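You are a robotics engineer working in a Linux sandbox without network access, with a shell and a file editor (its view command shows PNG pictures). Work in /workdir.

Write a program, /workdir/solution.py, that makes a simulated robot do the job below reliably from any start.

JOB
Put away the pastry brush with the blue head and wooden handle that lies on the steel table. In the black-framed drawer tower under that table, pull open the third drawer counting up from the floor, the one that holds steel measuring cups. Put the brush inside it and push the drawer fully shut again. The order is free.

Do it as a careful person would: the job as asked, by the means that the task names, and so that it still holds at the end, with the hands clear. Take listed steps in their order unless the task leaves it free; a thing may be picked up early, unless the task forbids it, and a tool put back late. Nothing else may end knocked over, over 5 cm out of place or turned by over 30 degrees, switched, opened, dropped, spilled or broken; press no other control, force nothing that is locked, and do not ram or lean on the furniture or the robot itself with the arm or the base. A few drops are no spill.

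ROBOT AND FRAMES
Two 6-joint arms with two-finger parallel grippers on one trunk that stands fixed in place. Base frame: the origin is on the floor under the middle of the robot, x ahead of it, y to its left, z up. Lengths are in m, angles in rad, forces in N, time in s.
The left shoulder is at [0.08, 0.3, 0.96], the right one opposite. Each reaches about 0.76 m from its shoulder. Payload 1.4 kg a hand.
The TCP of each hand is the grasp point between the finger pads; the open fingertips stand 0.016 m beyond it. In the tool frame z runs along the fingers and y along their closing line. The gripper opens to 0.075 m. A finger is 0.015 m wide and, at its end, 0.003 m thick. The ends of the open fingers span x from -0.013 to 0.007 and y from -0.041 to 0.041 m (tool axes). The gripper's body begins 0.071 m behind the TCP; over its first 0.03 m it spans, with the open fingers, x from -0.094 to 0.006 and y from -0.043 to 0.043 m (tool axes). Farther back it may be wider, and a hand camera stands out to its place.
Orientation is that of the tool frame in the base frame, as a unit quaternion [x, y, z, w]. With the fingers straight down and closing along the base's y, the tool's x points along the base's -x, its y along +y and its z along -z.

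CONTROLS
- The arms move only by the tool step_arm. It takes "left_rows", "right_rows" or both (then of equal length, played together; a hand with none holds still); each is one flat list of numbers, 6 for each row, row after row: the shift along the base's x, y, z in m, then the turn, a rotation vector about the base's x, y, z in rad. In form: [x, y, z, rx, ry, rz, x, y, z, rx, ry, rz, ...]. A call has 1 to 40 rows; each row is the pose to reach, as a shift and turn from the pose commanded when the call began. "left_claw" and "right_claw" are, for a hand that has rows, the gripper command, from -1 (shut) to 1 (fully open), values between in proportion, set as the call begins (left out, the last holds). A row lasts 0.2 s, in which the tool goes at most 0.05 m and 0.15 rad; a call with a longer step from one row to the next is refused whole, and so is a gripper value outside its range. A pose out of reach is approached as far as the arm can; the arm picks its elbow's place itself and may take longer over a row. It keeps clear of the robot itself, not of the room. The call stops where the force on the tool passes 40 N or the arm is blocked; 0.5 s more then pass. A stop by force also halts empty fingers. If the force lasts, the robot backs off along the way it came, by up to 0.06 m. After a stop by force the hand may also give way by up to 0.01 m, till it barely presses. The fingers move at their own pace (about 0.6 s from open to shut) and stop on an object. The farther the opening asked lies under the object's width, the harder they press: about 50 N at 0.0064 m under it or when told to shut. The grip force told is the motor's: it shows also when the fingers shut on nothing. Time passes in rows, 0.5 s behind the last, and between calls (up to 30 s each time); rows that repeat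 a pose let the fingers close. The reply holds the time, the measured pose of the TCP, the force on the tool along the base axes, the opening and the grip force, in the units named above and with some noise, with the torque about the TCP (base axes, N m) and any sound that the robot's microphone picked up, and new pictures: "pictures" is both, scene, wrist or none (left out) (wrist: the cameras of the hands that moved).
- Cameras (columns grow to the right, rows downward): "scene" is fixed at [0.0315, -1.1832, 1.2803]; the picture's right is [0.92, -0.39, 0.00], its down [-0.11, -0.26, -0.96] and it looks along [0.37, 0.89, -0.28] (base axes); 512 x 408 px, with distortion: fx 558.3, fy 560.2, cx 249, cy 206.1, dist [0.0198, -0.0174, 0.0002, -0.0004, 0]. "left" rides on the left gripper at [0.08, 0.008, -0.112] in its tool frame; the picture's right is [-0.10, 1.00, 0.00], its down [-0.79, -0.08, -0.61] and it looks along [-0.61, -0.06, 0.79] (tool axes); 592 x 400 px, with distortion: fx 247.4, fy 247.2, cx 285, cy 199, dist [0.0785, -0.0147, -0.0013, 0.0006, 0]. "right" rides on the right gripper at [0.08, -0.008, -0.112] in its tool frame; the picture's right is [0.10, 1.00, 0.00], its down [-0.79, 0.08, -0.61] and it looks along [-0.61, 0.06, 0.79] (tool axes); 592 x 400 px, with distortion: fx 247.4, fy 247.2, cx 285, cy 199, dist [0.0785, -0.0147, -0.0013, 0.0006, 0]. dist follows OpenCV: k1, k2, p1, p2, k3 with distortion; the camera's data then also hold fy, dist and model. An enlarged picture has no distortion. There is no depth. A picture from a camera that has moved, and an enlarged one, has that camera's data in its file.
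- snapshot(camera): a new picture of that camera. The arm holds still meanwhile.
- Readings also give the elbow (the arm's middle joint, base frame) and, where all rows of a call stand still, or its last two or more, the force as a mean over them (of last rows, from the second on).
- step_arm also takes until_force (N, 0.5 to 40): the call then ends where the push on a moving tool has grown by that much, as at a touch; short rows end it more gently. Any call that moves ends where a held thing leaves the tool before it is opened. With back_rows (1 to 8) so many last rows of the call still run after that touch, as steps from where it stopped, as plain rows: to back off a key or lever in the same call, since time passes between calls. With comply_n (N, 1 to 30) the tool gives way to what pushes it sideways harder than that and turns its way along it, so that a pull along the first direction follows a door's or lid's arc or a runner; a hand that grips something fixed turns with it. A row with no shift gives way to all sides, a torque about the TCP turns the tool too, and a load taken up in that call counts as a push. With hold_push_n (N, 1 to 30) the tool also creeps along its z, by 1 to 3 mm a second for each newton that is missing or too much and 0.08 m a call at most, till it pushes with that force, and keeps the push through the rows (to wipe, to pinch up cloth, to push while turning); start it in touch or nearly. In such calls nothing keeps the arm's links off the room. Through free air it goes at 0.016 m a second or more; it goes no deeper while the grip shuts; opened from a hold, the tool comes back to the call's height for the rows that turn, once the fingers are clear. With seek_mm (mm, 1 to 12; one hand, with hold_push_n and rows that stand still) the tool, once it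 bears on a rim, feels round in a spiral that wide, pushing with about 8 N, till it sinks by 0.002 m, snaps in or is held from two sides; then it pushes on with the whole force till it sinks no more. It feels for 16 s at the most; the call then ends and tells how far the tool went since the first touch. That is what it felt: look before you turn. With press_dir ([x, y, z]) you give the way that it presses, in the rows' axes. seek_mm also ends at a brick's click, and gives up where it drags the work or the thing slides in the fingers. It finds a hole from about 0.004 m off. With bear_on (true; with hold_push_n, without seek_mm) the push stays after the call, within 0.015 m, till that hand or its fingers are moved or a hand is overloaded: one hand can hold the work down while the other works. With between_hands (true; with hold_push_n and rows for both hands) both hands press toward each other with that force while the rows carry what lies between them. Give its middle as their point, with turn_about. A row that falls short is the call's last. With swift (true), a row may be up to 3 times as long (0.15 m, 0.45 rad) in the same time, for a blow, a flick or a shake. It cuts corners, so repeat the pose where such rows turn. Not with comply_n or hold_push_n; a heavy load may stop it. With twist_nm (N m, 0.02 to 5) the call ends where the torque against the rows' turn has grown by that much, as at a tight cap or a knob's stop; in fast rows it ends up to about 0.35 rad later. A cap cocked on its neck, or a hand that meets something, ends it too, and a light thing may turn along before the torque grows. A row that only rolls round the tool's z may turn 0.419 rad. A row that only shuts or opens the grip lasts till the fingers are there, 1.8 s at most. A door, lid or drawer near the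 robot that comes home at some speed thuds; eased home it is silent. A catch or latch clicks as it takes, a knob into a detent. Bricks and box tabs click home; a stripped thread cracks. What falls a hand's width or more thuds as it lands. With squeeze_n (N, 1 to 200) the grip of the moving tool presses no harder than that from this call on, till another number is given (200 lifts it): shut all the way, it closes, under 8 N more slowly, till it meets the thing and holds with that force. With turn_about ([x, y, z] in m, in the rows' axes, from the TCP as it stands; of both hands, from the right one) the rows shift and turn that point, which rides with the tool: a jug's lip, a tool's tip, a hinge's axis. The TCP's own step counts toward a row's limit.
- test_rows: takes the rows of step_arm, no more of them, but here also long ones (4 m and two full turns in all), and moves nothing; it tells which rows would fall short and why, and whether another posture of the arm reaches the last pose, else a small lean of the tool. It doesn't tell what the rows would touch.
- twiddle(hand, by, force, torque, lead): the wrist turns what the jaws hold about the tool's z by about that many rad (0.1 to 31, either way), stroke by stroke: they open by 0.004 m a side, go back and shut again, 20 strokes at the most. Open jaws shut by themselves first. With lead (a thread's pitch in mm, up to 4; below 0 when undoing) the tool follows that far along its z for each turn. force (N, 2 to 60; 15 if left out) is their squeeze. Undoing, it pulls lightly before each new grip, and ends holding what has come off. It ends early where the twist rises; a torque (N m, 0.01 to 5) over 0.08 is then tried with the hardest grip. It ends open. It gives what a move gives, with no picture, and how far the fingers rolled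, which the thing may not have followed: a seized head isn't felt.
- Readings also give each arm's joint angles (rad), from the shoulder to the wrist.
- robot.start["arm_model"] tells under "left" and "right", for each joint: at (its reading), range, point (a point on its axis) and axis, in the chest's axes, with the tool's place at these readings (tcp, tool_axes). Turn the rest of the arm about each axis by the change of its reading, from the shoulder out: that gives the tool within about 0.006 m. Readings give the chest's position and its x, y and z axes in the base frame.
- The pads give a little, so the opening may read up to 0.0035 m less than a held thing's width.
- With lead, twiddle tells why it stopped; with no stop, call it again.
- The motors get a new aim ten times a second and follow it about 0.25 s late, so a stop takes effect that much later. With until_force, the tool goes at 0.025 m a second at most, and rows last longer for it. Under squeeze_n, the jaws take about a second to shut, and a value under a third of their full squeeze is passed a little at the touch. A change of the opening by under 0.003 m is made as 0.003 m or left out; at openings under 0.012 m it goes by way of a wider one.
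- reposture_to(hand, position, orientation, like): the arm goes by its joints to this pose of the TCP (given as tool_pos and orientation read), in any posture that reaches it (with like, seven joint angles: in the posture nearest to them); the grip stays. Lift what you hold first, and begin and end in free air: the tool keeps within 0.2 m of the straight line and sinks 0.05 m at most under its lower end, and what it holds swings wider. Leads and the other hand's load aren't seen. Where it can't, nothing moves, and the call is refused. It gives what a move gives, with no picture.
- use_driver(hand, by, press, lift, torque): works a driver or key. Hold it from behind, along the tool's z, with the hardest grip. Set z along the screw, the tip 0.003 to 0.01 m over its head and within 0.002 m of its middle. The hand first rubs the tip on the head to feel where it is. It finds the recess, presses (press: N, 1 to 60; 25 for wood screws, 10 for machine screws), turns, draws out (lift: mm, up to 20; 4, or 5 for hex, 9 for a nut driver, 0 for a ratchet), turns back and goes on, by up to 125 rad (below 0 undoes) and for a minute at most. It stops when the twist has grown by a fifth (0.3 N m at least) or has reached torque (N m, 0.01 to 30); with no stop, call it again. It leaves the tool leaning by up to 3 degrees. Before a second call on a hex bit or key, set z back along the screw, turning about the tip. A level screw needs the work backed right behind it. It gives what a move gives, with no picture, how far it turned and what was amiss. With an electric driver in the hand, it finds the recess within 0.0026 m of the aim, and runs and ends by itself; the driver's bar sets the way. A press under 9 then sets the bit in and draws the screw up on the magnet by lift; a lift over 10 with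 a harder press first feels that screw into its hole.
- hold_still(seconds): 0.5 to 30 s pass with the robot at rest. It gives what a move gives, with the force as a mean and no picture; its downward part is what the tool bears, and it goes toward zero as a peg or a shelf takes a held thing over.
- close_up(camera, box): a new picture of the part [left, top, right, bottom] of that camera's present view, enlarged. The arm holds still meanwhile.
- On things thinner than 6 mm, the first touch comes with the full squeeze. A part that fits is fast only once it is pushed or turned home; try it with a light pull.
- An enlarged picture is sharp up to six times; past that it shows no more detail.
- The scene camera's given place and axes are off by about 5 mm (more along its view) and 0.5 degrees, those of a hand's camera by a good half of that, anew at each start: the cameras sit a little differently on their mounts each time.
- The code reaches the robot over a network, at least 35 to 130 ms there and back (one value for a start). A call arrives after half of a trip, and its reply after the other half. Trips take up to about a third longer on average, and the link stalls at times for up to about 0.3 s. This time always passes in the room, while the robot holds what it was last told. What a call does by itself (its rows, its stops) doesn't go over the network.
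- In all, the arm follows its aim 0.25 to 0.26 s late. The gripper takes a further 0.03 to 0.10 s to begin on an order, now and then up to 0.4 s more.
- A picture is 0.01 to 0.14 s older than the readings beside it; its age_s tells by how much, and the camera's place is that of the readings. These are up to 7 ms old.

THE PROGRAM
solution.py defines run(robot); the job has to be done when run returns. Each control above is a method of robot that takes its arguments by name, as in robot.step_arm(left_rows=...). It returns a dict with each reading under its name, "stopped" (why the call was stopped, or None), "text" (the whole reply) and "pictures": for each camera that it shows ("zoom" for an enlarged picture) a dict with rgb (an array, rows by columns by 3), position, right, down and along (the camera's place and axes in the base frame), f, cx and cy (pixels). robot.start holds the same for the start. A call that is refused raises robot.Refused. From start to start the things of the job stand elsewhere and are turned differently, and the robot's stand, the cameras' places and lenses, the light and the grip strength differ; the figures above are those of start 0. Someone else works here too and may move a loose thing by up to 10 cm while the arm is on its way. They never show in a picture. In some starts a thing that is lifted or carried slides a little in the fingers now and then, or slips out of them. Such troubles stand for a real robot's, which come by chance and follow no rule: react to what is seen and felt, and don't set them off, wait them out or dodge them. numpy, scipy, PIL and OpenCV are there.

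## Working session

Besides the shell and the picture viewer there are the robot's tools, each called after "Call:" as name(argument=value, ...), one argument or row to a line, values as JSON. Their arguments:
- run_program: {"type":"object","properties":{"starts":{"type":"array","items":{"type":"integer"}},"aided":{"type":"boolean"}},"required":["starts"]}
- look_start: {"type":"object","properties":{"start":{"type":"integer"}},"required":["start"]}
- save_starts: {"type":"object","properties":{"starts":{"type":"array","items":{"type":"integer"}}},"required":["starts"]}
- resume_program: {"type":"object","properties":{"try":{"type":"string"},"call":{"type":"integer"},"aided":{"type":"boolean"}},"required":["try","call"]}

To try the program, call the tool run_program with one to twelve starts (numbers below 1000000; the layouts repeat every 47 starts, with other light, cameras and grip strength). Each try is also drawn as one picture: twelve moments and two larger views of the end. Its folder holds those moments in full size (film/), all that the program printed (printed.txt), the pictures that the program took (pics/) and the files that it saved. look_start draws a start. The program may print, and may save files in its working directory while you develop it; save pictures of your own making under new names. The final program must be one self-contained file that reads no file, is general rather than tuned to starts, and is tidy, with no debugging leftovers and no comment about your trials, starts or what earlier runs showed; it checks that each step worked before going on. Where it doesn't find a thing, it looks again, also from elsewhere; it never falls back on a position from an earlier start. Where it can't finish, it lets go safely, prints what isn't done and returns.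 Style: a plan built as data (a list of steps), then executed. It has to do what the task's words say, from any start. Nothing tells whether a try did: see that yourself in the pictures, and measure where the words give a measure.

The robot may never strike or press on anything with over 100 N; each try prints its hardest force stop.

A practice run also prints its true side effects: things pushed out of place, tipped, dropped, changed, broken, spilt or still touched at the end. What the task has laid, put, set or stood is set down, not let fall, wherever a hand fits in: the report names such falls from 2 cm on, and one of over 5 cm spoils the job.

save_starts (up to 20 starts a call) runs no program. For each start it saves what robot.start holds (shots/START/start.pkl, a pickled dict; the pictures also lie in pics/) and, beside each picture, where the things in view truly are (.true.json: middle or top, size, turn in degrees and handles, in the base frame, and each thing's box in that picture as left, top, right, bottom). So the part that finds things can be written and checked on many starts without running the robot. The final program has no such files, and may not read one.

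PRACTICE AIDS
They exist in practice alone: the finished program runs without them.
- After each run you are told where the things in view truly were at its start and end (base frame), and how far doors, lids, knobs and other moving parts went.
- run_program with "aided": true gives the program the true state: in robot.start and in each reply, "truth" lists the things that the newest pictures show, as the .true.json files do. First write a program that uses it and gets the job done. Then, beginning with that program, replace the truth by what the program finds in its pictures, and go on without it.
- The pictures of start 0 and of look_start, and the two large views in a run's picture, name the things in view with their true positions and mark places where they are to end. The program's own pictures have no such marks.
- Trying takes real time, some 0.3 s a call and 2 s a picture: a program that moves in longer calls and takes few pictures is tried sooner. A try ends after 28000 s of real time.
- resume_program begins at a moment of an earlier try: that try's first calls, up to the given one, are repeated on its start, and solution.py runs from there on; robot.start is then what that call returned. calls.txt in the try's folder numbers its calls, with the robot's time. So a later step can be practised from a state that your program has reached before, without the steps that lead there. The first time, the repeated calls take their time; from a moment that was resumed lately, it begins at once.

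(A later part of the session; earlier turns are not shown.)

View /workdir/view/final_inside4.png

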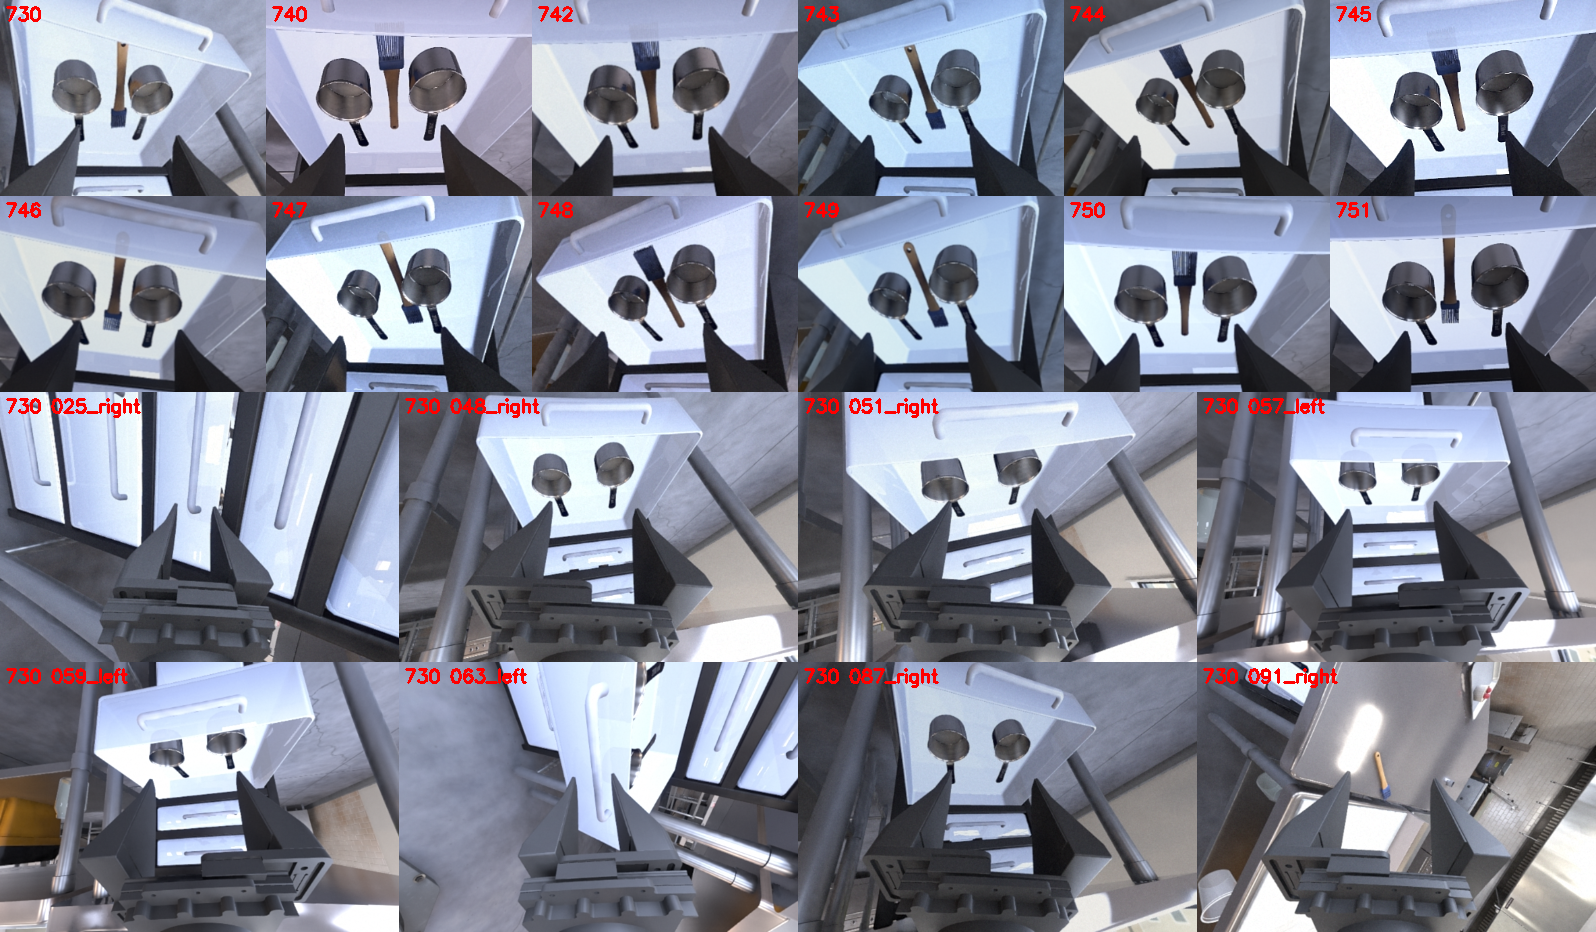

